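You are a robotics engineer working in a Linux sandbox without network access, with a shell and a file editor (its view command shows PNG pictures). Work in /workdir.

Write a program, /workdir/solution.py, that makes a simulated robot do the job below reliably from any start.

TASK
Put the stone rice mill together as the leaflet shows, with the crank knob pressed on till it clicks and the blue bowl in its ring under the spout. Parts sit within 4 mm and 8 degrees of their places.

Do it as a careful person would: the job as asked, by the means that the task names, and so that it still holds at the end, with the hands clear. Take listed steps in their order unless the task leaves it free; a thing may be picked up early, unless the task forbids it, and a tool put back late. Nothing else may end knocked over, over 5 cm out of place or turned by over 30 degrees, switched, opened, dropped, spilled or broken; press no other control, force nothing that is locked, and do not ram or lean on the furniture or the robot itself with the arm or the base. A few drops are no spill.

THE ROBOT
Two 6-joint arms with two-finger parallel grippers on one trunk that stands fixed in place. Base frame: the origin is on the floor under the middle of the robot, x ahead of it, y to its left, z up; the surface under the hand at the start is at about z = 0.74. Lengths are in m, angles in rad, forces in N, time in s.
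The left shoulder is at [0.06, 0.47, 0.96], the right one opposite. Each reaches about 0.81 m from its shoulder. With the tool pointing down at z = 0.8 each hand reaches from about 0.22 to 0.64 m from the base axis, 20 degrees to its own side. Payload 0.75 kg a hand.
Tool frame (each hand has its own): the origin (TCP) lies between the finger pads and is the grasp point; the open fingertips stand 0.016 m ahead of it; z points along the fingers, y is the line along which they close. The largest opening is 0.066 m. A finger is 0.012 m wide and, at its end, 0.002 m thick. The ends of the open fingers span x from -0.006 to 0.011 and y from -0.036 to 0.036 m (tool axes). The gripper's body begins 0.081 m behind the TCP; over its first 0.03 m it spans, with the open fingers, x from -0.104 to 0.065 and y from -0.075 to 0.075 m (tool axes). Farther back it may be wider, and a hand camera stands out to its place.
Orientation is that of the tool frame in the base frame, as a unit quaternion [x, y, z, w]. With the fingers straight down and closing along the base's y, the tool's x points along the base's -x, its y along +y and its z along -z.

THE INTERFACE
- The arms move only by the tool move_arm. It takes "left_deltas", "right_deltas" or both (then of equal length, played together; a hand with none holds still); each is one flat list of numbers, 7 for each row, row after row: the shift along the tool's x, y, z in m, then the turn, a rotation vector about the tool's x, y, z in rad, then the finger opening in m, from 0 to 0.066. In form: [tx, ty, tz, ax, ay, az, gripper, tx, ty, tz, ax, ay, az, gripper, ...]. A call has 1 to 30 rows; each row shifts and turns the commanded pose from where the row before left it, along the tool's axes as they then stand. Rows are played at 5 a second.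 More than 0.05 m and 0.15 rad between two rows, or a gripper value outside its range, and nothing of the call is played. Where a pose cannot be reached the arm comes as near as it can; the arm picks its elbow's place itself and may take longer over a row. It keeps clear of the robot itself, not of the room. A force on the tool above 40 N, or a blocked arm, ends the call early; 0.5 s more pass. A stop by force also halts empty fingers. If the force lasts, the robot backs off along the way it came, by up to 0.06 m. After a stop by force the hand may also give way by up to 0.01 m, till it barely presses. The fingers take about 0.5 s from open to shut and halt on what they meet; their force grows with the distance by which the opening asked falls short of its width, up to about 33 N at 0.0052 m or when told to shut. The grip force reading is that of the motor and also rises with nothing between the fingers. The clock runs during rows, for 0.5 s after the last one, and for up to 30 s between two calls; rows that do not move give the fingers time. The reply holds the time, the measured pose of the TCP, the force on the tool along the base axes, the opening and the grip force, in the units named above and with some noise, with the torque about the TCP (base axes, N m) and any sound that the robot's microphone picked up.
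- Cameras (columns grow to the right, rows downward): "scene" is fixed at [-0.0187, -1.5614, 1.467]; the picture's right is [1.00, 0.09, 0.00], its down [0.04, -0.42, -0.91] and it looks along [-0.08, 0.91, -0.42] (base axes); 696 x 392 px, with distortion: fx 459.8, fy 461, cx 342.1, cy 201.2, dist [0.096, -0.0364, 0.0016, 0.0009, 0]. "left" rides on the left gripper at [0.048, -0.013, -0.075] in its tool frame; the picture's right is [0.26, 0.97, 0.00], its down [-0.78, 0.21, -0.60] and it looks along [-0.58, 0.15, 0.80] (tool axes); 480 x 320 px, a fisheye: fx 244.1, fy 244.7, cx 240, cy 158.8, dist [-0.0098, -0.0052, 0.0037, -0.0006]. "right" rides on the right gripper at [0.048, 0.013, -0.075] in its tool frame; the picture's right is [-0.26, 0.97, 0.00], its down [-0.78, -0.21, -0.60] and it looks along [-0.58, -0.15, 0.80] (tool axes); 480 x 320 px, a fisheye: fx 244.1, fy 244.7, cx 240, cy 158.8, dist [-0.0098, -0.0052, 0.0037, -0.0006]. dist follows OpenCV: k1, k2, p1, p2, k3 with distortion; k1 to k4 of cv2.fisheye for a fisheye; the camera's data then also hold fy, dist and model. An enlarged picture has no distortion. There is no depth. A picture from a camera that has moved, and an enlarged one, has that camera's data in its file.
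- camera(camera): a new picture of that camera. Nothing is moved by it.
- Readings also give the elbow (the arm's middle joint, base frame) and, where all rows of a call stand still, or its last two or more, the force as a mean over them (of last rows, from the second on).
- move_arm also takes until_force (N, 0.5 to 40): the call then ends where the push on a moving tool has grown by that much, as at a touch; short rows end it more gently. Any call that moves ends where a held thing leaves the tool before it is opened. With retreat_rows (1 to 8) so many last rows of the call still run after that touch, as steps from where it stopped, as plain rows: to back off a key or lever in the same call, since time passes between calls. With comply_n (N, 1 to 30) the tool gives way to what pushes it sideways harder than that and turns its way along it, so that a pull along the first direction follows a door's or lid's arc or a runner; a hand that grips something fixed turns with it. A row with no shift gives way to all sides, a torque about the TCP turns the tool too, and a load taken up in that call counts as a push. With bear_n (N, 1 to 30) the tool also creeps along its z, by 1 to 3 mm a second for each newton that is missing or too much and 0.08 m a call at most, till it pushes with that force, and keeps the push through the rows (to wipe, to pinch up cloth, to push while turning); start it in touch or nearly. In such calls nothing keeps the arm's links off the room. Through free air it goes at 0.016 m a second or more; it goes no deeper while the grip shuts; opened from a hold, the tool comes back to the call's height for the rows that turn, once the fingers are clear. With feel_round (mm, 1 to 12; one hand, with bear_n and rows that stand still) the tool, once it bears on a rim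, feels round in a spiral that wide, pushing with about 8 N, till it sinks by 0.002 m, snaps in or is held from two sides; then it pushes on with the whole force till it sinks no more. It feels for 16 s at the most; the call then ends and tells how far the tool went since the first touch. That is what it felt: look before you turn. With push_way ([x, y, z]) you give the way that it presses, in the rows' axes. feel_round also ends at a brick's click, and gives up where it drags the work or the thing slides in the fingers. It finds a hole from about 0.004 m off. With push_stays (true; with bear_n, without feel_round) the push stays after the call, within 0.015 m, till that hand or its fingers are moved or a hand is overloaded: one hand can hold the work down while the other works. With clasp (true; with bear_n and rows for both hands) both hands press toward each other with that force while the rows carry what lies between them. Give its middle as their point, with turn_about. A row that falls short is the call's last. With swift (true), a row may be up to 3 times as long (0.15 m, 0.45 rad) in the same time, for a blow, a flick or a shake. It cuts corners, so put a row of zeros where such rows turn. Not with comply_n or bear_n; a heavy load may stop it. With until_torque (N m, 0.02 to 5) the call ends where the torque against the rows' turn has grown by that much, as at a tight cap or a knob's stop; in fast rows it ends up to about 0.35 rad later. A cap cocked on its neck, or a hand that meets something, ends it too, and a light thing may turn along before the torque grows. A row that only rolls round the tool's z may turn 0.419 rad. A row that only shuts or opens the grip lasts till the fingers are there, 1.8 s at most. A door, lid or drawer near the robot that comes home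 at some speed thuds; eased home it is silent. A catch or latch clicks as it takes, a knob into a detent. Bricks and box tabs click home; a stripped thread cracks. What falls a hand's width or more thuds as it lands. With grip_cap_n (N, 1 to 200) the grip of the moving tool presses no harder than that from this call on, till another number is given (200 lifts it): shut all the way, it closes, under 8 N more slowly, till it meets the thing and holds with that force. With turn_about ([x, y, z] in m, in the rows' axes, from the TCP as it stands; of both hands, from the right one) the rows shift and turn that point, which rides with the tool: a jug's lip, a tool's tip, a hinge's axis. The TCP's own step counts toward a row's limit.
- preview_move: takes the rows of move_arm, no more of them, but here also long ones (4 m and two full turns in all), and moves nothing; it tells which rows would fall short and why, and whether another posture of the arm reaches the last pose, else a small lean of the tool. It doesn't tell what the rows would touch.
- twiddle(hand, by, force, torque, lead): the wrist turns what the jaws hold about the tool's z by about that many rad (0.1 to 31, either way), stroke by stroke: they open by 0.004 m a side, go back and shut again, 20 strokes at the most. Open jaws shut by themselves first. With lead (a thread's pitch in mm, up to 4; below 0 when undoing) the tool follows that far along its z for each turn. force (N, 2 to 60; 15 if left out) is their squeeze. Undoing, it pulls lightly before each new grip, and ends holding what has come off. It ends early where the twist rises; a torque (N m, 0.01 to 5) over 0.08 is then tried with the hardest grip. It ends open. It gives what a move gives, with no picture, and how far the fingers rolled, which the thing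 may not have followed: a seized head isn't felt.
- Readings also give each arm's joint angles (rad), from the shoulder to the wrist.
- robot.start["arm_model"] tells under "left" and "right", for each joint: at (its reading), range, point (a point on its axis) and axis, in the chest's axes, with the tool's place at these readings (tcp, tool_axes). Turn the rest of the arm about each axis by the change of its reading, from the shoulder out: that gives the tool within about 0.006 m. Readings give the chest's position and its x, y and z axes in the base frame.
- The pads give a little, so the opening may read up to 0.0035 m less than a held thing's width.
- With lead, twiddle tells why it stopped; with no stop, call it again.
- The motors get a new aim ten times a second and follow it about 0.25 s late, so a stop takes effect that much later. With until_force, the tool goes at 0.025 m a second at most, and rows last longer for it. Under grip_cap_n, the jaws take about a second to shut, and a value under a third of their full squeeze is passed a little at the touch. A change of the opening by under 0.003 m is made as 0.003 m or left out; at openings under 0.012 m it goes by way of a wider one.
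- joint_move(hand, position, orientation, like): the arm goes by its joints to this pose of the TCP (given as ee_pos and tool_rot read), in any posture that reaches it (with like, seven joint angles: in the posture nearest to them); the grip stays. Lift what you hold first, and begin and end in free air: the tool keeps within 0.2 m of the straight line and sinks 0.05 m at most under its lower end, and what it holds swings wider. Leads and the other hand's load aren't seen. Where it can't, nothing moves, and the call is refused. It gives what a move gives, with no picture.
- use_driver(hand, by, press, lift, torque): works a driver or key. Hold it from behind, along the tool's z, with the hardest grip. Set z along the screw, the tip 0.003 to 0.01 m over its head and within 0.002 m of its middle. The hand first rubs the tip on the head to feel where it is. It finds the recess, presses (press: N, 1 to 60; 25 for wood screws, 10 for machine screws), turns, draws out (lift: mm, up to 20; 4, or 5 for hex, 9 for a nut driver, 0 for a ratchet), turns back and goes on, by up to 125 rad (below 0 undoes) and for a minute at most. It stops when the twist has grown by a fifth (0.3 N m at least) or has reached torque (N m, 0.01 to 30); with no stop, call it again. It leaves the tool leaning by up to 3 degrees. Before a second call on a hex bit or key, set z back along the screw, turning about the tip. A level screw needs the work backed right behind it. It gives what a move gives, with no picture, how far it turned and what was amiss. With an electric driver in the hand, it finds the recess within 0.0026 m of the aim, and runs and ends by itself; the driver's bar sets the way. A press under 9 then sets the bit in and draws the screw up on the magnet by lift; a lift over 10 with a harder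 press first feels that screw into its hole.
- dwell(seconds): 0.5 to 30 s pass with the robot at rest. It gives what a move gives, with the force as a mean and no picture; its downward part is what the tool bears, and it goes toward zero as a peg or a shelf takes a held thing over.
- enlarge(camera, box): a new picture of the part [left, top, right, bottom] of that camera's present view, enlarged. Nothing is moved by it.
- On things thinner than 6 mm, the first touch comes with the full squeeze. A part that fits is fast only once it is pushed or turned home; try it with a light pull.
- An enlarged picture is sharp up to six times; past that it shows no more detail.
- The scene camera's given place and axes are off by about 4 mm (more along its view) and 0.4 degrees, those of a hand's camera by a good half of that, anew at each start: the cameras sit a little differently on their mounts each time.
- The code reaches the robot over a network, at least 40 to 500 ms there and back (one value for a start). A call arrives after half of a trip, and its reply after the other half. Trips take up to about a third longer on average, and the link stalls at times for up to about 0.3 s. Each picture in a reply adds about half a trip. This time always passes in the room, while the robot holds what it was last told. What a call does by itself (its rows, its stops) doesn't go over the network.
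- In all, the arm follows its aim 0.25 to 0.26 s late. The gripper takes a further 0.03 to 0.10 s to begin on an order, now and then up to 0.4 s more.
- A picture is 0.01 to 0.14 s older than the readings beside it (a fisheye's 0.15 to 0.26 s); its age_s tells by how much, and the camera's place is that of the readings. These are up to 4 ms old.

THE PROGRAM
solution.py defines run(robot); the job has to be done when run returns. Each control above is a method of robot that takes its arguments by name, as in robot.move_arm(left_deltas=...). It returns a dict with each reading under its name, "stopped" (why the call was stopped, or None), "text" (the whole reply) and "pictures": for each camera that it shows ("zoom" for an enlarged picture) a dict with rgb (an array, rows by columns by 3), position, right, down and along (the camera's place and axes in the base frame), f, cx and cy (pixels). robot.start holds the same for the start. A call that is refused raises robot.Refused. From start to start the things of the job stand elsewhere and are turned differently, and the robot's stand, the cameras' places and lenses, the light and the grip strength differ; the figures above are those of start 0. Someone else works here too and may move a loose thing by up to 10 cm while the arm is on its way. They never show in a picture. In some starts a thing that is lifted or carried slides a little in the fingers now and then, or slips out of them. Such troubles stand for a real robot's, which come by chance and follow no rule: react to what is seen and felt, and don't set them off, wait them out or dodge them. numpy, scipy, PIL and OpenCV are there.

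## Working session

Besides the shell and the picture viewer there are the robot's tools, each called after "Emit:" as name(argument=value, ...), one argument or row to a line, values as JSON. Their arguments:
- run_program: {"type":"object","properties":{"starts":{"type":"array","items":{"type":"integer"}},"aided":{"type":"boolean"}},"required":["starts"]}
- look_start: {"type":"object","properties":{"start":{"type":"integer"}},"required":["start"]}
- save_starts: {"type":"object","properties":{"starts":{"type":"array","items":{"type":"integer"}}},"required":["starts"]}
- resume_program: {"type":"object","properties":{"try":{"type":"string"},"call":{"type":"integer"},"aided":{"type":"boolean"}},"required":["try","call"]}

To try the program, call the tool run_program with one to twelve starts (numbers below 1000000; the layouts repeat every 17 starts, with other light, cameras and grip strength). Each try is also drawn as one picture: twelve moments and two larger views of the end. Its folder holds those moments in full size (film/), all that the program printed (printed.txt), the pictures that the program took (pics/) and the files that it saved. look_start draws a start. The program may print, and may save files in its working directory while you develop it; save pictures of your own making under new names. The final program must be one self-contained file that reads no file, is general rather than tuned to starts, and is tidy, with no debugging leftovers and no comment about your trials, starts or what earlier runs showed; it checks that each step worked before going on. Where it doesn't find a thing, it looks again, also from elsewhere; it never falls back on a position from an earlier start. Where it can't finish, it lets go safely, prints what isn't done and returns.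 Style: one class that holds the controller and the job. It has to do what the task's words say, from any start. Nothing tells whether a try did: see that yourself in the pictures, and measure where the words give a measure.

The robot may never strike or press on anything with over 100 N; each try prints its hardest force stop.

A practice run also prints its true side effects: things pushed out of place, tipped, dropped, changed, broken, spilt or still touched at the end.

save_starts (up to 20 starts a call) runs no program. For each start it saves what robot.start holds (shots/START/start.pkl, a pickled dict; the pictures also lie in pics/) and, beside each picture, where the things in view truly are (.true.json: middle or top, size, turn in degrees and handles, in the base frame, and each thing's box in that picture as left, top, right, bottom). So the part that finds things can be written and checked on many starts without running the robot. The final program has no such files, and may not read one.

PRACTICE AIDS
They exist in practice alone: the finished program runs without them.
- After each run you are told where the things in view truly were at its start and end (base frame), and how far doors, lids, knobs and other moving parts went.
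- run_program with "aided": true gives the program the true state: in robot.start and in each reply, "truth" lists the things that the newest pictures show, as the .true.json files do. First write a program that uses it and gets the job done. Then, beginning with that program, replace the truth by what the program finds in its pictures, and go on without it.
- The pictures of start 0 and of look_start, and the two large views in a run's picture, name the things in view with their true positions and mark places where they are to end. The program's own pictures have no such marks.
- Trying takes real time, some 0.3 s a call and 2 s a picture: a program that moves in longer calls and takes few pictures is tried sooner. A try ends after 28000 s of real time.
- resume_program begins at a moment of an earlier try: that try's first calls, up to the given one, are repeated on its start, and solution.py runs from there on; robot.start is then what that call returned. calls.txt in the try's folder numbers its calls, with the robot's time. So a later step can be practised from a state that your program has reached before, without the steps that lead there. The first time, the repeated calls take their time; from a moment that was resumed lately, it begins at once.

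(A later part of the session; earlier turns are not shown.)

View /tmp/a.png

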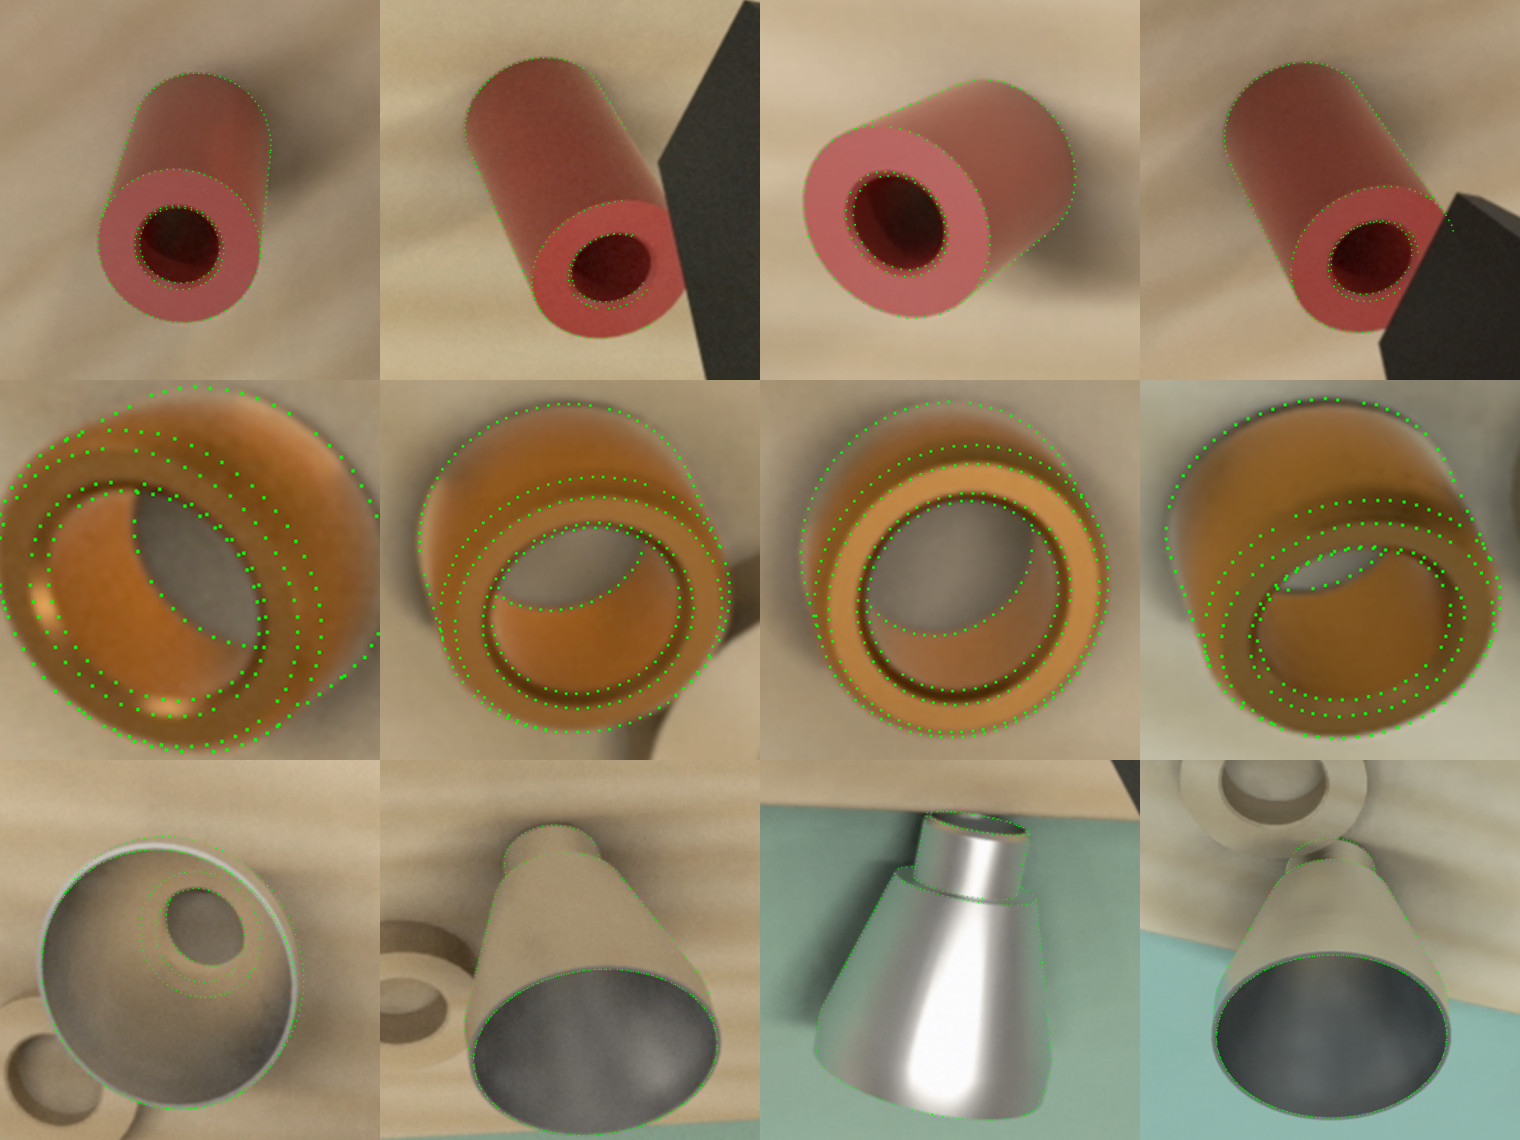

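```bash
cd /workdir; ls; wc -l src/*.py
```

```text
base_ctl.py
boards.pkl
dev.py
exp1.py
exp2.py
exp3.py
exp4.py
geo.py
hooks.py
kin0.py
labels.pkl
log.txt
mont.py
pics
runs
shapefit.py
shots
show_truth.py
solution.py
src
start0
t1.py
t10.py
t11.py
t12.py
t13.py
t14.py
t2.py
t3.py
t4.py
t5.py
t6.py
t7.py
t8.py
t9.py
truth_dev.py
vis0.py
  146 src/a_geometry.py
  194 src/b_shapes.py
  142 src/c_vision.py
  155 src/d_finding.py
  100 src/e_planning.py
  214 src/f_job.py
  951 total
```

```bash
cd /workdir; cat src/a_geometry.py src/b_shapes.py
```

```text
"""Puts the stone rice mill together with two arms and their hand cameras.

The cameras find every thing by fitting the outline of its known shape to the
edges in their pictures. The arms first calibrate themselves on the mill base.
Each part is then carried to its place, by way of the board where it has to
change hands or be stood up, lined up by both cameras and lowered by feel.
"""
import heapq
from itertools import product
from types import SimpleNamespace as Record

import cv2
import numpy as np
from scipy.optimize import least_squares
from scipy.spatial import ConvexHull
from scipy.spatial.transform import Rotation

MM = 0.001
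DEG = np.pi / 180
X, Y, Z = np.eye(3)


# ---------------------------------------------------------------- geometry

def norm(v):
    return np.linalg.norm(v, axis=-1)


def unit(v):
    return v / (norm(v)[..., None] + 1e-12)


def wrap(angle):
    return (angle + np.pi) % (2 * np.pi) - np.pi


def shift(offset):
    """Pose, or stack of poses, that only shifts."""
    offset = np.asarray(offset, float)
    T = np.zeros(offset.shape[:-1] + (4, 4)) + np.eye(4)
    T[..., :3, 3] = offset
    return T


def turn(vector):
    """Pose, or stack of poses, that only turns by a rotation vector."""
    vector = np.asarray(vector, float)
    T = shift(0 * vector)
    T[..., :3, :3] = Rotation.from_rotvec(vector.reshape(-1, 3)).as_matrix().reshape(vector.shape + (3,))
    return T


def spin(axis, angle):
    return turn(np.multiply.outer(angle, axis))


def twist(motion, pivot):
    """Pose that turns about the pivot by motion[:3] and shifts by motion[3:]."""
    return shift(pivot + motion[..., 3:]) @ turn(motion[..., :3]) @ shift(-pivot)


def inverse(T):
    return np.linalg.inv(T)


def origin(T):
    return T[..., :3, 3]


def rotation_vector(T):
    return Rotation.from_matrix(T[..., :3, :3]).as_rotvec()


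def rotate(T, vectors):
    return vectors @ np.swapaxes(T[..., :3, :3], -1, -2)


def apply(T, points):
    points = np.asarray(points, float)
    return rotate(T, points) + (origin(T) if points.ndim == 1 else origin(T)[..., None, :])


def heading(vector):
    return np.arctan2(vector[..., 1], vector[..., 0])


def angle_between(a, b):
    return np.arctan2(norm(np.cross(a, b)), np.sum(a * b, axis=-1))


def turn_onto(a, b):
    """Shortest turn that brings direction a onto direction b."""
    return spin(unit(np.cross(a, b)), angle_between(a, b))


def grid(*axes):
    return np.stack(np.meshgrid(*axes, indexing='ij'), -1).reshape(-1, len(axes))


def span(reach, step):
    """Values about zero, at most one step apart, out to the reach on both sides."""
    return np.linspace(-reach, reach, 2 * int(np.ceil(reach / step)) + 1)


# -------------------------------------------------------------- kinematics

HANDS = ('left', 'right')
SHOULDER = {'left': np.array([0.06, 0.47, 0.96]), 'right': np.array([0.06, -0.47, 0.96])}
UPPER_ARM, FOREARM, HAND_LENGTH = np.array([0.0595, 0.0, 0.3]), 0.3, 0.1998
MOUNT = {'left': np.array([47.7, -12.55, -75]) * MM, 'right': np.array([47.7, 12.55, -75]) * MM}
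JOINT_LOW = np.array([-2.5, -1.7, 0.45, -2.2, 0.25, -2.85])
JOINT_HIGH = np.array([2.5, 1.15, 2.9, 2.2, 2.05, 2.85])


def other(hand):
    return 'left' if hand == 'right' else 'right'


def arm_frames(hand, q):
    """Poses of the elbow, the wrist and the tool at the joint angles q."""
    elbow = shift(SHOULDER[hand]) @ spin(Z, q[..., 0]) @ spin(Y, q[..., 1]) @ shift(UPPER_ARM)
    wrist = elbow @ spin(Y, q[..., 2]) @ shift(FOREARM * Z)
    tool = wrist @ spin(Z, q[..., 3]) @ spin(Y, q[..., 4]) @ spin(Z, q[..., 5]) @ shift(HAND_LENGTH * Z)
    return elbow, wrist, tool


def forward(hand, q):
    return arm_frames(hand, q)[2]


def joints(hand, T):
    """Joint angles for the tool pose T; the arm is stretched out where T is too far."""
    wrist = origin(T) - HAND_LENGTH * T[..., :3, 2] - SHOULDER[hand]
    upper, crook = norm(UPPER_ARM), np.arctan2(UPPER_ARM[0], UPPER_ARM[2])
    bend = np.arccos(np.clip((norm(wrist) ** 2 - upper ** 2 - FOREARM ** 2) / (2 * upper * FOREARM), -1, 1))
    waist = heading(wrist)
    lean = (np.arctan2(norm(wrist[..., :2]), wrist[..., 2])
            - np.arctan2(FOREARM * np.sin(bend), upper + FOREARM * np.cos(bend)))
    M = spin(Y, -lean - bend) @ spin(Z, -waist) @ T
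    return np.stack([waist, lean - crook, bend + crook, heading(M[..., :3, 2]),
                     np.arccos(np.clip(M[..., 2, 2], -1, 1)), np.arctan2(M[..., 2, 1], -M[..., 2, 0])], -1)


def joint_room(q):
    """How far the nearest joint is from the end of its working range."""
    return np.minimum(q - JOINT_LOW, JOINT_HIGH - q).min(-1)


# ------------------------------------------------------------------ shapes

def lathe(profile, x=0.0, y=0.0):
    """Round solid from its (radius, height) corners in mm, counter-clockwise."""
    corners = np.array(profile, float) * MM
    sides = np.roll(corners, -1, 0) - corners
    at = np.array([x, y, 0]) * MM
    middle = (corners[:, 1].min() + corners[:, 1].max()) / 2
    return Record(round=True, at=at, corners=corners, sides=sides, normals=unit(sides[:, ::-1] * [1, -1]),
                  middle=at + middle * Z, radius=norm(corners - [0, middle]).max())


def hull(corners):
    """Convex solid from its corners in mm."""
    corners = np.array(corners, float) * MM
    mesh = ConvexHull(corners)
    edges = [(*corners[np.intersect1d(mesh.simplices[a], mesh.simplices[b])], *mesh.equations[[a, b], :3])
             for a, row in enumerate(mesh.neighbors) for b in row
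             if a < b and mesh.equations[a, :3] @ mesh.equations[b, :3] < 0.95]
    middle = (corners.min(0) + corners.max(0)) / 2
    return Record(round=False, planes=np.unique(mesh.equations.round(7), axis=0), edges=edges,
                  faces=corners[mesh.simplices], middle=middle, radius=norm(corners - middle).max())


def block(xs, ys, zs):
    return hull(list(product(xs, ys, zs)))


def finger(side, opening):
    """One finger in the tool frame, as two stacked solids."""
    sections = [((-3.5, 7.5), 2, 16.5), ((-15, 25), 27, -45), ((-20, 30), 44, -81)]
    rings = [[(x, side * (opening / MM / 2 + 0.7 + y), z) for x in xs for y in (0, thick)] for xs, thick, z in sections]
    return [hull(rings[0] + rings[1]), hull(rings[1] + rings[2])]


def solid_rim(solid, eye, step):
    """Points, tangents and outward normals along the edges of a solid that face the eye."""
    pieces = []

    def add_line(start, end, normal):
        count = max(1, int(norm(end - start) / step))
        along = (np.arange(count)[:, None] + 0.5) / count
        pieces.append((start + along * (end - start), unit(end - start) + 0 * along, unit(normal) + 0 * along))

    if not solid.round:
        for start, end, a, b in solid.edges:
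            if max(a @ (eye - start), b @ (eye - start)) > 0:
                add_line(start, end, a + b)
        return pieces
    eye = eye - solid.at
    reach, bearing = norm(eye[:2]) + 1e-9, heading(eye)
    for i, (r, z) in enumerate(solid.corners):
        before, after = solid.normals[i - 1], solid.normals[i]
        if r > 0:
            count = max(12, int(2 * np.pi * r / step))
            angle = (np.arange(count) + 0.37 * i) * 2 * np.pi / count
            a, b = (n[0] * (reach * np.cos(angle - bearing) - r) + n[1] * (eye[2] - z) > 0 for n in (before, after))
            angle = angle[(a != b) | (a & b & (before @ after < 0.9))]
            out, mean = np.c_[np.cos(angle), np.sin(angle), 0 * angle], unit(before + after)
            pieces.append((solid.at + r * out + z * Z, out @ np.array([Y, -X, Z]), mean[0] * out + mean[1] * Z))
        grazing = (after[0] * r + after[1] * (z - eye[2])) / (after[0] * reach) if after[0] > 0.02 else 1
        if abs(grazing) < 1:
            for angle in bearing + np.arccos(grazing) * np.array([1, -1]):
                plane = np.array([[np.cos(angle), np.sin(angle), 0], Z])
                start = solid.at + solid.corners[i] @ plane
                add_line(start, start + solid.sides[i] @ plane, after @ plane)
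    return pieces


def solid_hit(solid, starts, ways):
    """Least t > 0 at which each ray start + t * way meets the solid."""
    with np.errstate(all='ignore'):
        if not solid.round:
            closing = ways @ solid.planes[:, :3].T + 1e-12
            t = -(starts @ solid.planes[:, :3].T + solid.planes[:, 3]) / closing
            enter, leave = np.where(closing < 0, t, 0).max(1), np.where(closing > 0, t, np.inf).min(1)
            return np.where(leave > np.maximum(enter, 0), np.maximum(enter, 0), np.inf)
        (r, z), (dr, dz) = solid.corners.T, solid.sides.T
        (px, py, pz), (wx, wy, wz) = (starts - solid.at).T[..., None], ways.T[..., None]
        flat, slope = abs(dz) < 1e-6, dr / dz
        level = r + slope * (pz - z)
        a, b = wx ** 2 + wy ** 2 - (slope * wz) ** 2, px * wx + py * wy - level * slope * wz
        root = np.sqrt(b ** 2 - a * (px ** 2 + py ** 2 - level ** 2))
        t = np.where(flat, (z - pz) / wz, np.array([-b - root, -b + root]) / a)
        along = np.where(flat, (np.hypot(px + t * wx, py + t * wy) - r) / dr, (pz + t * wz - z) / dz)
        return np.where((t > 0) & (along >= 0) & (along <= 1) & (2 * r + dr > 0), t, np.inf).min((0, 2))


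def solid_distance(solid, points):
    """Distance of each point from the solid, below zero inside it."""
    if not solid.round:
        return (points @ solid.planes[:, :3].T + solid.planes[:, 3]).max(1)
    local = points - solid.at
    r, z = norm(local[:, :2])[:, None] - solid.corners[:, 0], local[:, 2:] - solid.corners[:, 1]
    dr, dz = solid.sides.T
    along = np.clip((r * dr + z * dz) / (dr ** 2 + dz ** 2), 0, 1)
    crossings = ((z > 0) != (z > dz)) & ((z * dr - r * dz) * dz > 0)
    return np.hypot(r - along * dr, z - along * dz).min(1) * np.where(crossings.sum(1) % 2, -1, 1)


def hit(body, starts, ways):
    """Least t > 0 at which each ray start + t * way, in the base frame, meets the body."""
    back = inverse(body.pose)
    starts, ways = apply(back, starts + 0 * ways), rotate(back, ways)
    t = np.full(len(ways), np.inf)
    for solid in body.shape:
        near = norm(np.cross(solid.middle - starts, unit(ways))) < solid.radius
        if near.any():
            t[near] = np.minimum(t[near], solid_hit(solid, starts[near], ways[near]))
    return t


def distance(bodies, points, limit):
    """Distance of each point from the nearest of the bodies, up to the limit."""
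    flat = points.reshape(-1, 3)
    least = np.full(len(flat), limit)
    for body in bodies:
        local = apply(inverse(body.pose), flat)
        for solid in body.shape:
            offset = local - solid.middle
            near = np.flatnonzero(np.einsum('ij,ij->i', offset, offset) < (solid.radius + limit) ** 2)
            if len(near):
                least[near] = np.minimum(least[near], solid_distance(solid, local[near]))
    return least.reshape(points.shape[:-1])


def skin(shape, step):
    """Points spread over the surface of a shape."""
    points = []
    for solid in shape:
        if not solid.round:
            points += [np.linspace(a, b, int(norm(b - a) / step) + 2) for a, b, _, _ in solid.edges]
            for a, b, c in solid.faces:
                shares = grid(*(np.linspace(0, 1, int(norm(end - a) / step) + 2) for end in (b, c)))
                points.append(a + shares[shares.sum(1) <= 1] @ [b - a, c - a])
            continue
        for corner, side in zip(solid.corners, solid.sides):
            for r, z in corner + np.arange(0, 1, step / norm(side))[:, None] * side:
                angle = np.linspace(0, 2 * np.pi, max(8, int(2 * np.pi * r / step)), endpoint=False)
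                points.append(solid.at + np.c_[r * np.cos(angle), r * np.sin(angle), z + 0 * angle])
    points = np.concatenate(points)
    return points[np.unique((points / step).round(), axis=0, return_index=True)[1]]


# The mill's frame lies on the board under the pivot, with x toward the spout.
BASIN = lathe([(0, 71), (91, 71), (100, 79), (100, 111.5), (91, 111.5), (88, 98), (64, 98), (64, 112),
               (9.25, 112), (8.25, 111), (8.25, 90), (0, 90)])
MILL = [BASIN, block((-105, 220), (-75, 75), (0, 11)),
        lathe([(31, 11), (34, 11), (34, 15.5), (31, 15.5)], x=170),
        block((96, 137), (-22, 22), (84, 95)), block((96, 135), (13, 22), (95, 108)),
        block((96, 135), (-22, -13), (95, 108)),
        block((45, 66), (-68, 68), (11, 71)), block((-66, -45), (-68, 68), (11, 71))]
# The board's frame lies in the middle of its top, with x toward the end that has the three holders.
BOARD = [block((-420, 420), (-180, 180), (-12, 0))] + [
    lathe([(bore, 0), (radius, 0), (radius, height), (bore, height)], x, y)
    for x, y, bore, radius, height in ((350, 110, 13.5, 24, 12), (360, 0, 6.5, 17, 14), (270, -110, 9.2, 19, 12))]
LEAFLET = [hull([(x, y, z) for x in (-520, 70) for y, z in ((215, -12), (450, -12), (330, 280), (450, 280))])]
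GRIPPER_BODY = [block((-104, 65), (-75, 75), (-111, -81)), block((-45, 85), (-50, 50), (-150, -111))]

# Each part's frame lies in the middle of its underside, with z up as it sits in the mill.
SHAPES = {
    'peg': [lathe([(0, 0), (6.4, 0), (8, 1.6), (8, 44.4), (6.4, 46), (0, 46)])],
    'bush': [lathe([(8.3, 0), (12.7, 0), (12.7, 15.8), (11.5, 18), (9.3, 18), (8.3, 17)])],
    'stone': [lathe([(0, 18), (13, 18), (13, 0), (64, 0), (64, 38), (0, 38)]),
              hull([(x, side * y, z) for x, y in ((-50, 13), (95, 13), (99, 7)) for side in (1, -1) for z in (38, 60)]),
              lathe([(0, 60), (6.35, 60), (6.35, 60.05), (0, 60.05)], x=83),
              lathe([(0, 38), (13, 38), (13, 38.05), (0, 38.05)], y=38)],
    'pin': [lathe([(0, 0), (4.8, 0), (5.9, 1.2), (5.9, 21.5), (12, 21.5), (12, 26.5), (5.9, 26.5),
                   (5.9, 89.8), (4.8, 91), (0, 91)])],
    'grip': [lathe([(6.5, 0), (13.2, 0), (13.2, 55), (6.5, 55)])],
    'knob': [lathe([(0, 10), (6.2, 10), (6.2, 0), (13.5, 0), (13.5, 16), (9, 21), (0, 21)])],
    'hopper': [lathe([(11.5, 0), (12.7, 0), (12.7, 15), (17, 15), (28.7, 54), (28.9, 66), (27.9, 66),
                      (27.7, 54), (16, 16), (11.5, 16)])],
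    'bowl': [lathe([(0, 0), (24.7, 0), (30, 8), (36.7, 18), (41, 30), (45, 43), (42.8, 43), (38.8, 30),
                    (34.5, 19), (27, 9), (0, 5)])],
}


def resting_pose(shape, tilt):
    """Pose of a shape that rests on z = 0 with its axis tilted, its middle over the origin."""
    r, z = shape[0].corners.T
    middle = apply(spin(Y, tilt), shape[0].middle)
    return shift([-middle[0], 0, -(z * np.cos(tilt) - r * np.sin(tilt)).min()]) @ spin(Y, tilt)


def new_part(name, colours, tilts, grasps, either_way_up=False):
    """A part, with the colours that mark it, the tilts at which it can rest and the ways to hold it."""
    shape = SHAPES[name]
    return Record(name=name, shape=shape, colours=colours, grasps=grasps, either_way_up=either_way_up,
                  rests=[resting_pose(shape, tilt * DEG) for tilt in tilts], round=len(shape) == 1,
                  radius=max(norm(solid.middle - shape[0].middle) + solid.radius for solid in shape),
                  skin=skin(shape, shape[0].radius / 5), pose=None, in_hand=None, seated=False)
```

```bash
cd /workdir; cat src/c_vision.py src/d_finding.py
```

```text
# ------------------------------------------------------------------ vision

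def project(view, points):
    local = apply(inverse(view.pose), points)
    return view.centre + view.focal * local[..., :2] / np.maximum(local[..., 2:], 1e-3)


def rays(view, pixels):
    return rotate(view.pose, np.c_[(pixels - view.centre) / view.focal, np.ones(len(pixels))])


def in_picture(view, pixels, border=4):
    return ((pixels > border) & (pixels < np.array(view.image.shape[1::-1]) - 1 - border)).all(-1)


def pixel_size(view, point):
    return norm(point - origin(view.pose)) / view.focal[0]


def middle_of(body):
    return apply(body.pose, body.shape[0].middle)


def outline(body, view, others=(), spacing=5.0):
    """Points and tangents of the body's edges that the view shows, some pixels apart."""
    eye = origin(view.pose)
    step = spacing * pixel_size(view, middle_of(body))
    pieces = [piece for solid in body.shape for piece in solid_rim(solid, apply(inverse(body.pose), eye), step)]
    points, tangents, normals = (rotate(body.pose, np.concatenate(column)) for column in zip(*pieces))
    points = points + origin(body.pose)
    lengths = np.cumsum(norm(np.cross(tangents, unit(points - eye))))  # thins out foreshortened edges
    seen = np.flatnonzero((np.diff(lengths.astype(int), prepend=0) > 0) & in_picture(view, project(view, points), -60))
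    for blocker in (body, *others, *view.blockers):
        starts = points[seen] + 0.3 * MM * normals[seen]
        seen = seen[hit(blocker, starts, eye - starts) > 1]
    return points[seen], tangents[seen]


def edge_directions(view, blur):
    """Picture of the edges' directions, as the cosine and sine of twice their angle."""
    if blur not in view.directions:
        log = np.log(view.image)
        dx, dy = cv2.Sobel(log, -1, 1, 0) / 8, cv2.Sobel(log, -1, 0, 1) / 8
        power = (dx ** 2 + dy ** 2).sum(2) + 0.03 ** 2
        field = np.dstack([(dy ** 2 - dx ** 2).sum(2) / power, -2 * (dx * dy).sum(2) / power])
        view.directions[blur] = cv2.GaussianBlur(field, (0, 0), blur) * (1 + blur) / 2
    return view.directions[blur]


def agreement(view, points, tangents, motions, blur):
    """For each motion, how well the moved outline runs along the picture's edges."""
    field, scores = edge_directions(view, blur), []
    for chunk in np.array_split(motions, 1 + len(motions) * len(points) // 200000):
        pixels = project(view, apply(chunk, points))
        dx, dy = np.moveaxis(unit(project(view, apply(chunk, points + 0.1 * MM * tangents)) - pixels), -1, 0)
        shown = in_picture(view, pixels)
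        column, row = np.moveaxis(np.where(shown[..., None], pixels + 0.5, 0).astype(int), -1, 0)
        found = field[row, column]
        scores.append((shown * (found[..., 0] * (dx ** 2 - dy ** 2) + found[..., 1] * 2 * dx * dy)).sum(1))
    return np.concatenate(scores)


def search(body, views, motions, others=(), blur=2.0):
    """Moves the body by the one of the motions that suits the views best; gives its score."""
    outlines = [outline(body, view, others, 8.0) for view in views]
    scores = sum(agreement(view, *line, motions, blur) for view, line in zip(views, outlines))
    body.pose = motions[scores.argmax()] @ body.pose
    return scores.max() / (20 + sum(len(points) for points, _ in outlines))


def nearby_edges(view, pixels, normals, reach):
    """Offsets and contrasts of the three strongest edges along each normal."""
    offsets = np.arange(-reach - 1, reach + 1.01, 0.5)
    lines = (pixels[:, None] + offsets[:, None] * normals[:, None]).astype(np.float32)
    aside = (normals[:, None, ::-1] * [1, -1]).astype(np.float32)
    colours = sum(cv2.remap(view.image, lines + gap * aside, None, cv2.INTER_LINEAR,
                            borderMode=cv2.BORDER_REPLICATE) for gap in (-1.5, 0, 1.5))
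    slope = norm(colours[:, 2:] - colours[:, :-2])
    peaks = np.where((slope[:, 1:-1] > slope[:, :-2]) & (slope[:, 1:-1] >= slope[:, 2:]), slope[:, 1:-1], 0)
    line, best = np.arange(len(pixels))[:, None], np.argsort(-peaks, 1)[:, :3]
    a, b, c = (slope[line, best + i] for i in range(3))
    return (offsets[best + 2] + 0.25 * np.clip((a - c) / (a - 2 * b + c - 1e-9), -1, 1),
            peaks[line, best] / colours[line, best + 2].mean(2))


def slack(turns, shifts, frame=np.eye(4)):
    """Columns of the likely errors of a pose: turns about, and shifts along, the frame's axes."""
    sizes = np.r_[turns * np.ones(3), shifts * np.ones(3)]
    return (np.kron(np.eye(2), frame[:3, :3]) * sizes)[:, sizes > 0]


def fit(loose, views, others=(), view_slack=slack(0.15 * DEG, 0.4 * MM)):
    """Fits bodies, given with their slack, to the edges in the views, which give a little too.

    Each body is left with its new pose, the share of its outline that lies on an edge
    (match), the number of outline points in view (seen) and the error left (doubt).
    """
    bodies = [body for body, _ in loose]
    views = [Record(**vars(view)) for view in views]
    items = bodies + views
    bases = [basis for _, basis in loose] + [view_slack] * len(views)
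    pivots = [middle_of(body) for body in bodies] + [origin(view.pose) for view in views]
    first = [item.pose for item in items]
    ends = np.cumsum([0] + [basis.shape[1] for basis in bases])
    state = np.zeros(ends[-1])
    for reach, spread in ((7, 2.5), (5, 1.4), (3, 0.8), (3, 0.7)):
        rows, found, owners = [np.zeros((0, len(state)))], [np.zeros((2, 0, 3))], [np.zeros(0)]
        for (b, body), (v, view) in product(enumerate(bodies), enumerate(views, len(bodies))):
            points, tangents = outline(body, view, [*others, *(rest for rest in bodies if rest is not body)])
            shown = in_picture(view, project(view, points))
            if not shown.any():
                continue
            points, tangents = points[shown], tangents[shown]
            pixels = project(view, points)
            normals = unit(project(view, points + 0.1 * MM * tangents) - pixels)[:, ::-1] * [1, -1]
            pull = np.stack([((project(view, points + 1e-5 * axis) - pixels) * normals).sum(1) / 1e-5
                             for axis in (X, Y, Z)], 1)
            row = np.zeros((len(points), len(state)))
            for i, sign in ((b, 1), (v, -1)):
                row[:, ends[i]:ends[i + 1]] = sign * np.c_[np.cross(points - pivots[i], pull), pull] @ bases[i]
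            rows.append(row)
            found.append(nearby_edges(view, pixels, normals, reach))
            owners.append(np.full(len(points), b))
        rows, owners, (offsets, contrasts) = np.concatenate(rows), np.concatenate(owners), np.concatenate(found, 1)
        step = np.zeros(len(state))
        for _ in range(8):
            likely = np.minimum(contrasts / 0.08, 1) ** 2 * np.exp(-((offsets - (rows @ step)[:, None]) / spread) ** 2 / 2)
            total = likely.sum(1) + 1e-9
            weights = total / (total + 0.08)
            weighted = rows.T * weights / (2 * spread) ** 2
            information = weighted @ rows + np.eye(len(state))
            step = np.linalg.solve(information, weighted @ ((likely * offsets).sum(1) / total) - state)
        state += step
        for i, item in enumerate(items):
            item.pose = twist(bases[i] @ state[ends[i]:ends[i + 1]], pivots[i]) @ first[i]
    covariance = np.linalg.inv(information)
    for b, body in enumerate(bodies):
        body.seen = int((owners == b).sum())
        body.match = weights[owners == b].sum() / max(1, body.seen)
        body.doubt = bases[b] @ covariance[ends[b]:ends[b + 1], ends[b]:ends[b + 1]] @ bases[b].T


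def sight_mill(view, guess, reach):
    """The mill base as one view shows it, when that camera may be turned by up to reach."""
    mill, eye = Record(shape=MILL, pose=guess), origin(view.pose)
    along = unit(middle_of(mill) - eye)
    across = unit(np.cross(along, Z))
    axes = np.array([across, np.cross(along, across), along])
    for swing, step, roll, blur in ((reach, 0.012, reach / 2, 3.0), (0.02, 0.005, 0.025, 1.5)):
        options = grid(span(swing, step), span(swing, step), span(roll, 0.03), span(reach / 20, 0.008))
        search(mill, [view], twist(np.c_[options[:, :3] @ axes, np.outer(options[:, 3], along)], eye), blur=blur)
    for _ in range(2):
        fit([(mill, slack(3 * DEG, 10 * MM))], [view])
    return mill


def spot_mill(view, height):
    """The mill base anywhere on the table: first its round basin, then the way it is turned."""
    angles = np.linspace(0, 2 * np.pi, 48, endpoint=False)
    circle = np.c_[np.cos(angles), np.sin(angles), 0 * angles]
    points = np.concatenate([r * MM * circle + 112 * MM * Z for r in (100, 91, 64)])
    places = shift(grid(np.arange(0.25, 0.85, 0.006), np.arange(-0.55, 0.6, 0.006), height + span(0.025, 0.025)))
    places = places[in_picture(view, project(view, origin(places) + 0.11 * Z))]
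    place = places[agreement(view, points, np.tile(np.cross(Z, circle), (3, 1)), places, 2.0).argmax()]
    turned = [Record(shape=MILL, pose=place @ spin(Z, yaw)) for yaw in np.arange(0, 360, 4) * DEG]
    nudges = shift(grid(span(4 * MM, 4 * MM), span(4 * MM, 4 * MM), [0]))
    return sight_mill(view, max(turned, key=lambda mill: search(mill, [view], nudges, blur=3.0)).pose, 0.04)


def bed_colour(view, mill_in_camera):
    """Colour of the neutral grey bed stone, by which a camera's cast is taken out."""
    points = grid(span(0.04, 0.008), span(0.04, 0.008), [112 * MM])
    pixels = project(view, apply(view.pose @ mill_in_camera, points))
    column, row = pixels[in_picture(view, pixels)].astype(int).T
    return np.median(view.image[row, column], axis=0)


# Mean, spread and correlation of log(red / green) and log(green / blue), against the grey bed stone.
COLOURS = {'mat': (-0.22, 0.08, 0.045, 0.035, 0.0), 'board': (0.10, 0.19, 0.035, 0.045, 0.6),
           'grey': (0.0, 0.01, 0.035, 0.045, 0.6), 'blue': (-0.27, -0.24, 0.13, 0.11, 0.7),
           'rosewood': (0.33, 0.20, 0.075, 0.09, 0.8), 'bronze': (0.45, 0.72, 0.09, 0.18, 0.6),
           'red': (0.75, 0.15, 0.17, 0.1, 0.0), 'bamboo': (0.14, 0.43, 0.045, 0.085, 0.6)}


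def coloured(view, names):
    """Mask of the pixels that have one of the colours."""
    if view.colours is None:
        log = np.log(cv2.GaussianBlur(view.image, (0, 0), 0.8) / view.white).astype(np.float32)
        costs = []
        for mean_a, mean_b, spread_a, spread_b, link in COLOURS.values():
            a, b = (log[..., 0] - log[..., 1] - mean_a) / spread_a, (log[..., 1] - log[..., 2] - mean_b) / spread_b
            costs.append((a * a + b * b - 2 * link * a * b) / (1 - link ** 2) + 2 * np.log(spread_a * spread_b))
        view.colours = np.argmin(costs, axis=0)
    return np.isin(view.colours, [list(COLOURS).index(name) for name in names])


def spot_board(views, mill):
    """The board under the mill: the rectangle that holds the most wood and the least mat."""
    cell, cells = 4 * MM, np.arange(-175, 176)
    points = origin(mill.pose) + grid(cells, cells, [0]) * cell
    votes = np.zeros(len(points))
    for view in views:
        pixels = project(view, points)
        shown = np.flatnonzero(in_picture(view, pixels))
        column, row = (pixels[shown] + 0.5).astype(int).T
        votes[shown] += (1.0 * coloured(view, ['board']) - coloured(view, ['mat']))[row, column]
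    votes = np.sign(votes).reshape(len(cells), -1).astype(np.float32)
    options = []
    for yaw in span(30, 1):
        turned = cv2.warpAffine(votes, cv2.getRotationMatrix2D((175, 175), -yaw, 1), votes.shape)
        inside = cv2.boxFilter(turned, -1, (211, 91))[125:226, 125:226]
        place = (np.array([*np.unravel_index(inside.argmax(), inside.shape), 50]) - 50) * cell
        options.append((inside.max(), shift(origin(mill.pose)) @ spin(Z, yaw * DEG) @ shift(place) @ spin(Z, -np.pi / 2)))
    board = Record(shape=BOARD, pose=max(options, key=lambda option: option[0])[1])
    fit([(board, slack([0, 0, 1 * DEG], [4 * MM, 4 * MM, 0]))], views, [mill])
    return board


def silhouette(view, bodies):
    """Mask of the pixels whose ray meets one of the bodies."""
    height, width = view.image.shape[:2]
    ways = rays(view, grid(np.arange(1, height, 3), np.arange(1, width, 3))[:, ::-1])
    met = np.any([np.isfinite(hit(body, origin(view.pose), ways)) for body in bodies], axis=0)
    return cv2.resize(met.reshape(len(range(1, height, 3)), -1) * 1.0, (width, height)) > 0.5


def on_level(view, pixel, height):
    way = rays(view, np.array([pixel], float))[0]
    return origin(view.pose) + way * (height - view.pose[2, 3]) / min(way[2], -0.05)


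def colour_spots(view, part, known, height):
    """Pixels at which the part's own colour stands out, the likeliest first."""
    hidden = cv2.dilate(silhouette(view, [*known, *view.blockers]) * 1.0, np.ones((7, 7))) > 0
    mask = cv2.morphologyEx((coloured(view, part.colours[:1]) & ~hidden).astype(np.float32), cv2.MORPH_OPEN,
                            np.ones((2, 2)))
    size = 0.55 * part.shape[0].radius / pixel_size(view, on_level(view, np.array(mask.shape[::-1]) / 2, height))
    response = cv2.GaussianBlur(mask, (0, 0), size) - cv2.GaussianBlur(mask, (0, 0), 2 * size)
    peaks = (response >= cv2.dilate(response, np.ones((int(3 * size) | 1,) * 2))) & (response > 0.035)
    return np.argwhere(peaks)[np.argsort(-response[peaks]), ::-1]


def rate(body, view, others):
    """How well the view bears the body out at its pose: from 0 to about 1, by its edges and colours."""
    points, tangents = outline(body, view, others)
    whole = len(outline(body, Record(**{**vars(view), 'blockers': []}))[0])
    edges = agreement(view, points, tangents, np.eye(4)[None], 1.0)[0] / max(len(points), 0.75 * whole, 1)
    eye, middle = origin(view.pose), middle_of(body)
    pixels = project(view, middle) + grid(*[span(1.25, 0.04)] * 2) * body.radius / pixel_size(view, middle)
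    pixels = pixels[in_picture(view, pixels, 0)]
    if not len(pixels):
        return 0.0
    ways = rays(view, pixels)
    own, rest = hit(body, eye, ways), np.min([hit(b, eye, ways) for b in (*others, *view.blockers)], axis=0)
    column, row = (pixels + 0.5).astype(int).T
    marked, inside = coloured(view, body.colours)[row, column], own < rest
    filled = (marked & inside).sum() / max(inside.sum(), 0.6 * np.isfinite(own).sum(), 1)
    return edges * min(1.0, filled / (0.25 if body.name == 'hopper' else 0.75))


def rest_slack(body):
    """How far a part that rests on something may be off: one on its side may also lie aslant."""
    lying = abs(body.pose[2, 2]) < 0.7
    turns = [0, 4 * DEG, 5 * DEG] if lying else [0, 0, 0 if body.round else 5 * DEG]
    return slack(turns, [5 * MM, 5 * MM, (2 if lying else 0.7) * MM], spin(Z, heading(body.pose[:3, 2])))


def settle(body, views, others, reach):
    """Refines the pose of a resting part that is known to within reach."""
    size = pixel_size(views[-1], middle_of(body))
    turns = span(8 * DEG, 2 * size / body.radius) if rest_slack(body)[2].any() else [0]
    step = max(2 * size, reach / 12)
    search(body, views, twist(grid([0], [0], turns, span(reach, step), span(reach, step), [0]), middle_of(body)),
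           others, blur=2.0 if step < 3 * size else 4.0)
    fit([(body, rest_slack(body))], views, others)
    body.score = np.mean([rate(body, view, others) for view in views])


def identify(part, view, point, others, levels):
    """The part's best resting pose near the ray through the point; levels(place) gives the surfaces there."""
    pixel, guesses = project(view, point), []
    for rest in part.rests:
        rise = apply(rest, part.shape[0].middle)[2]
        turned = abs(rest[2, 2]) < 0.7 or not part.round
        for level in levels(lambda height: on_level(view, pixel, height + rise)):
            place = on_level(view, pixel, level + rise) - rise * Z
            steps = span(0.8 * part.shape[0].radius, 4 * pixel_size(view, place))
            for yaw in np.arange(0, 180 if part.either_way_up else 360, 12) * DEG if turned else [0.0]:
                body = Record(**{**vars(part), 'pose': shift(place) @ spin(Z, yaw) @ rest})
                guesses.append((search(body, [view], shift(grid(steps, steps, [0])), others, 4.0), turned, body))
    guesses.sort(key=lambda guess: -guess[0])
    bodies = [body for kind in (False, True) for body in [g[2] for g in guesses if g[1] == kind][:4]]
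    for body in bodies:
        settle(body, [view], others, 8 * pixel_size(view, point))
    return max(bodies, key=lambda body: body.score, default=Record(score=0.0))
```

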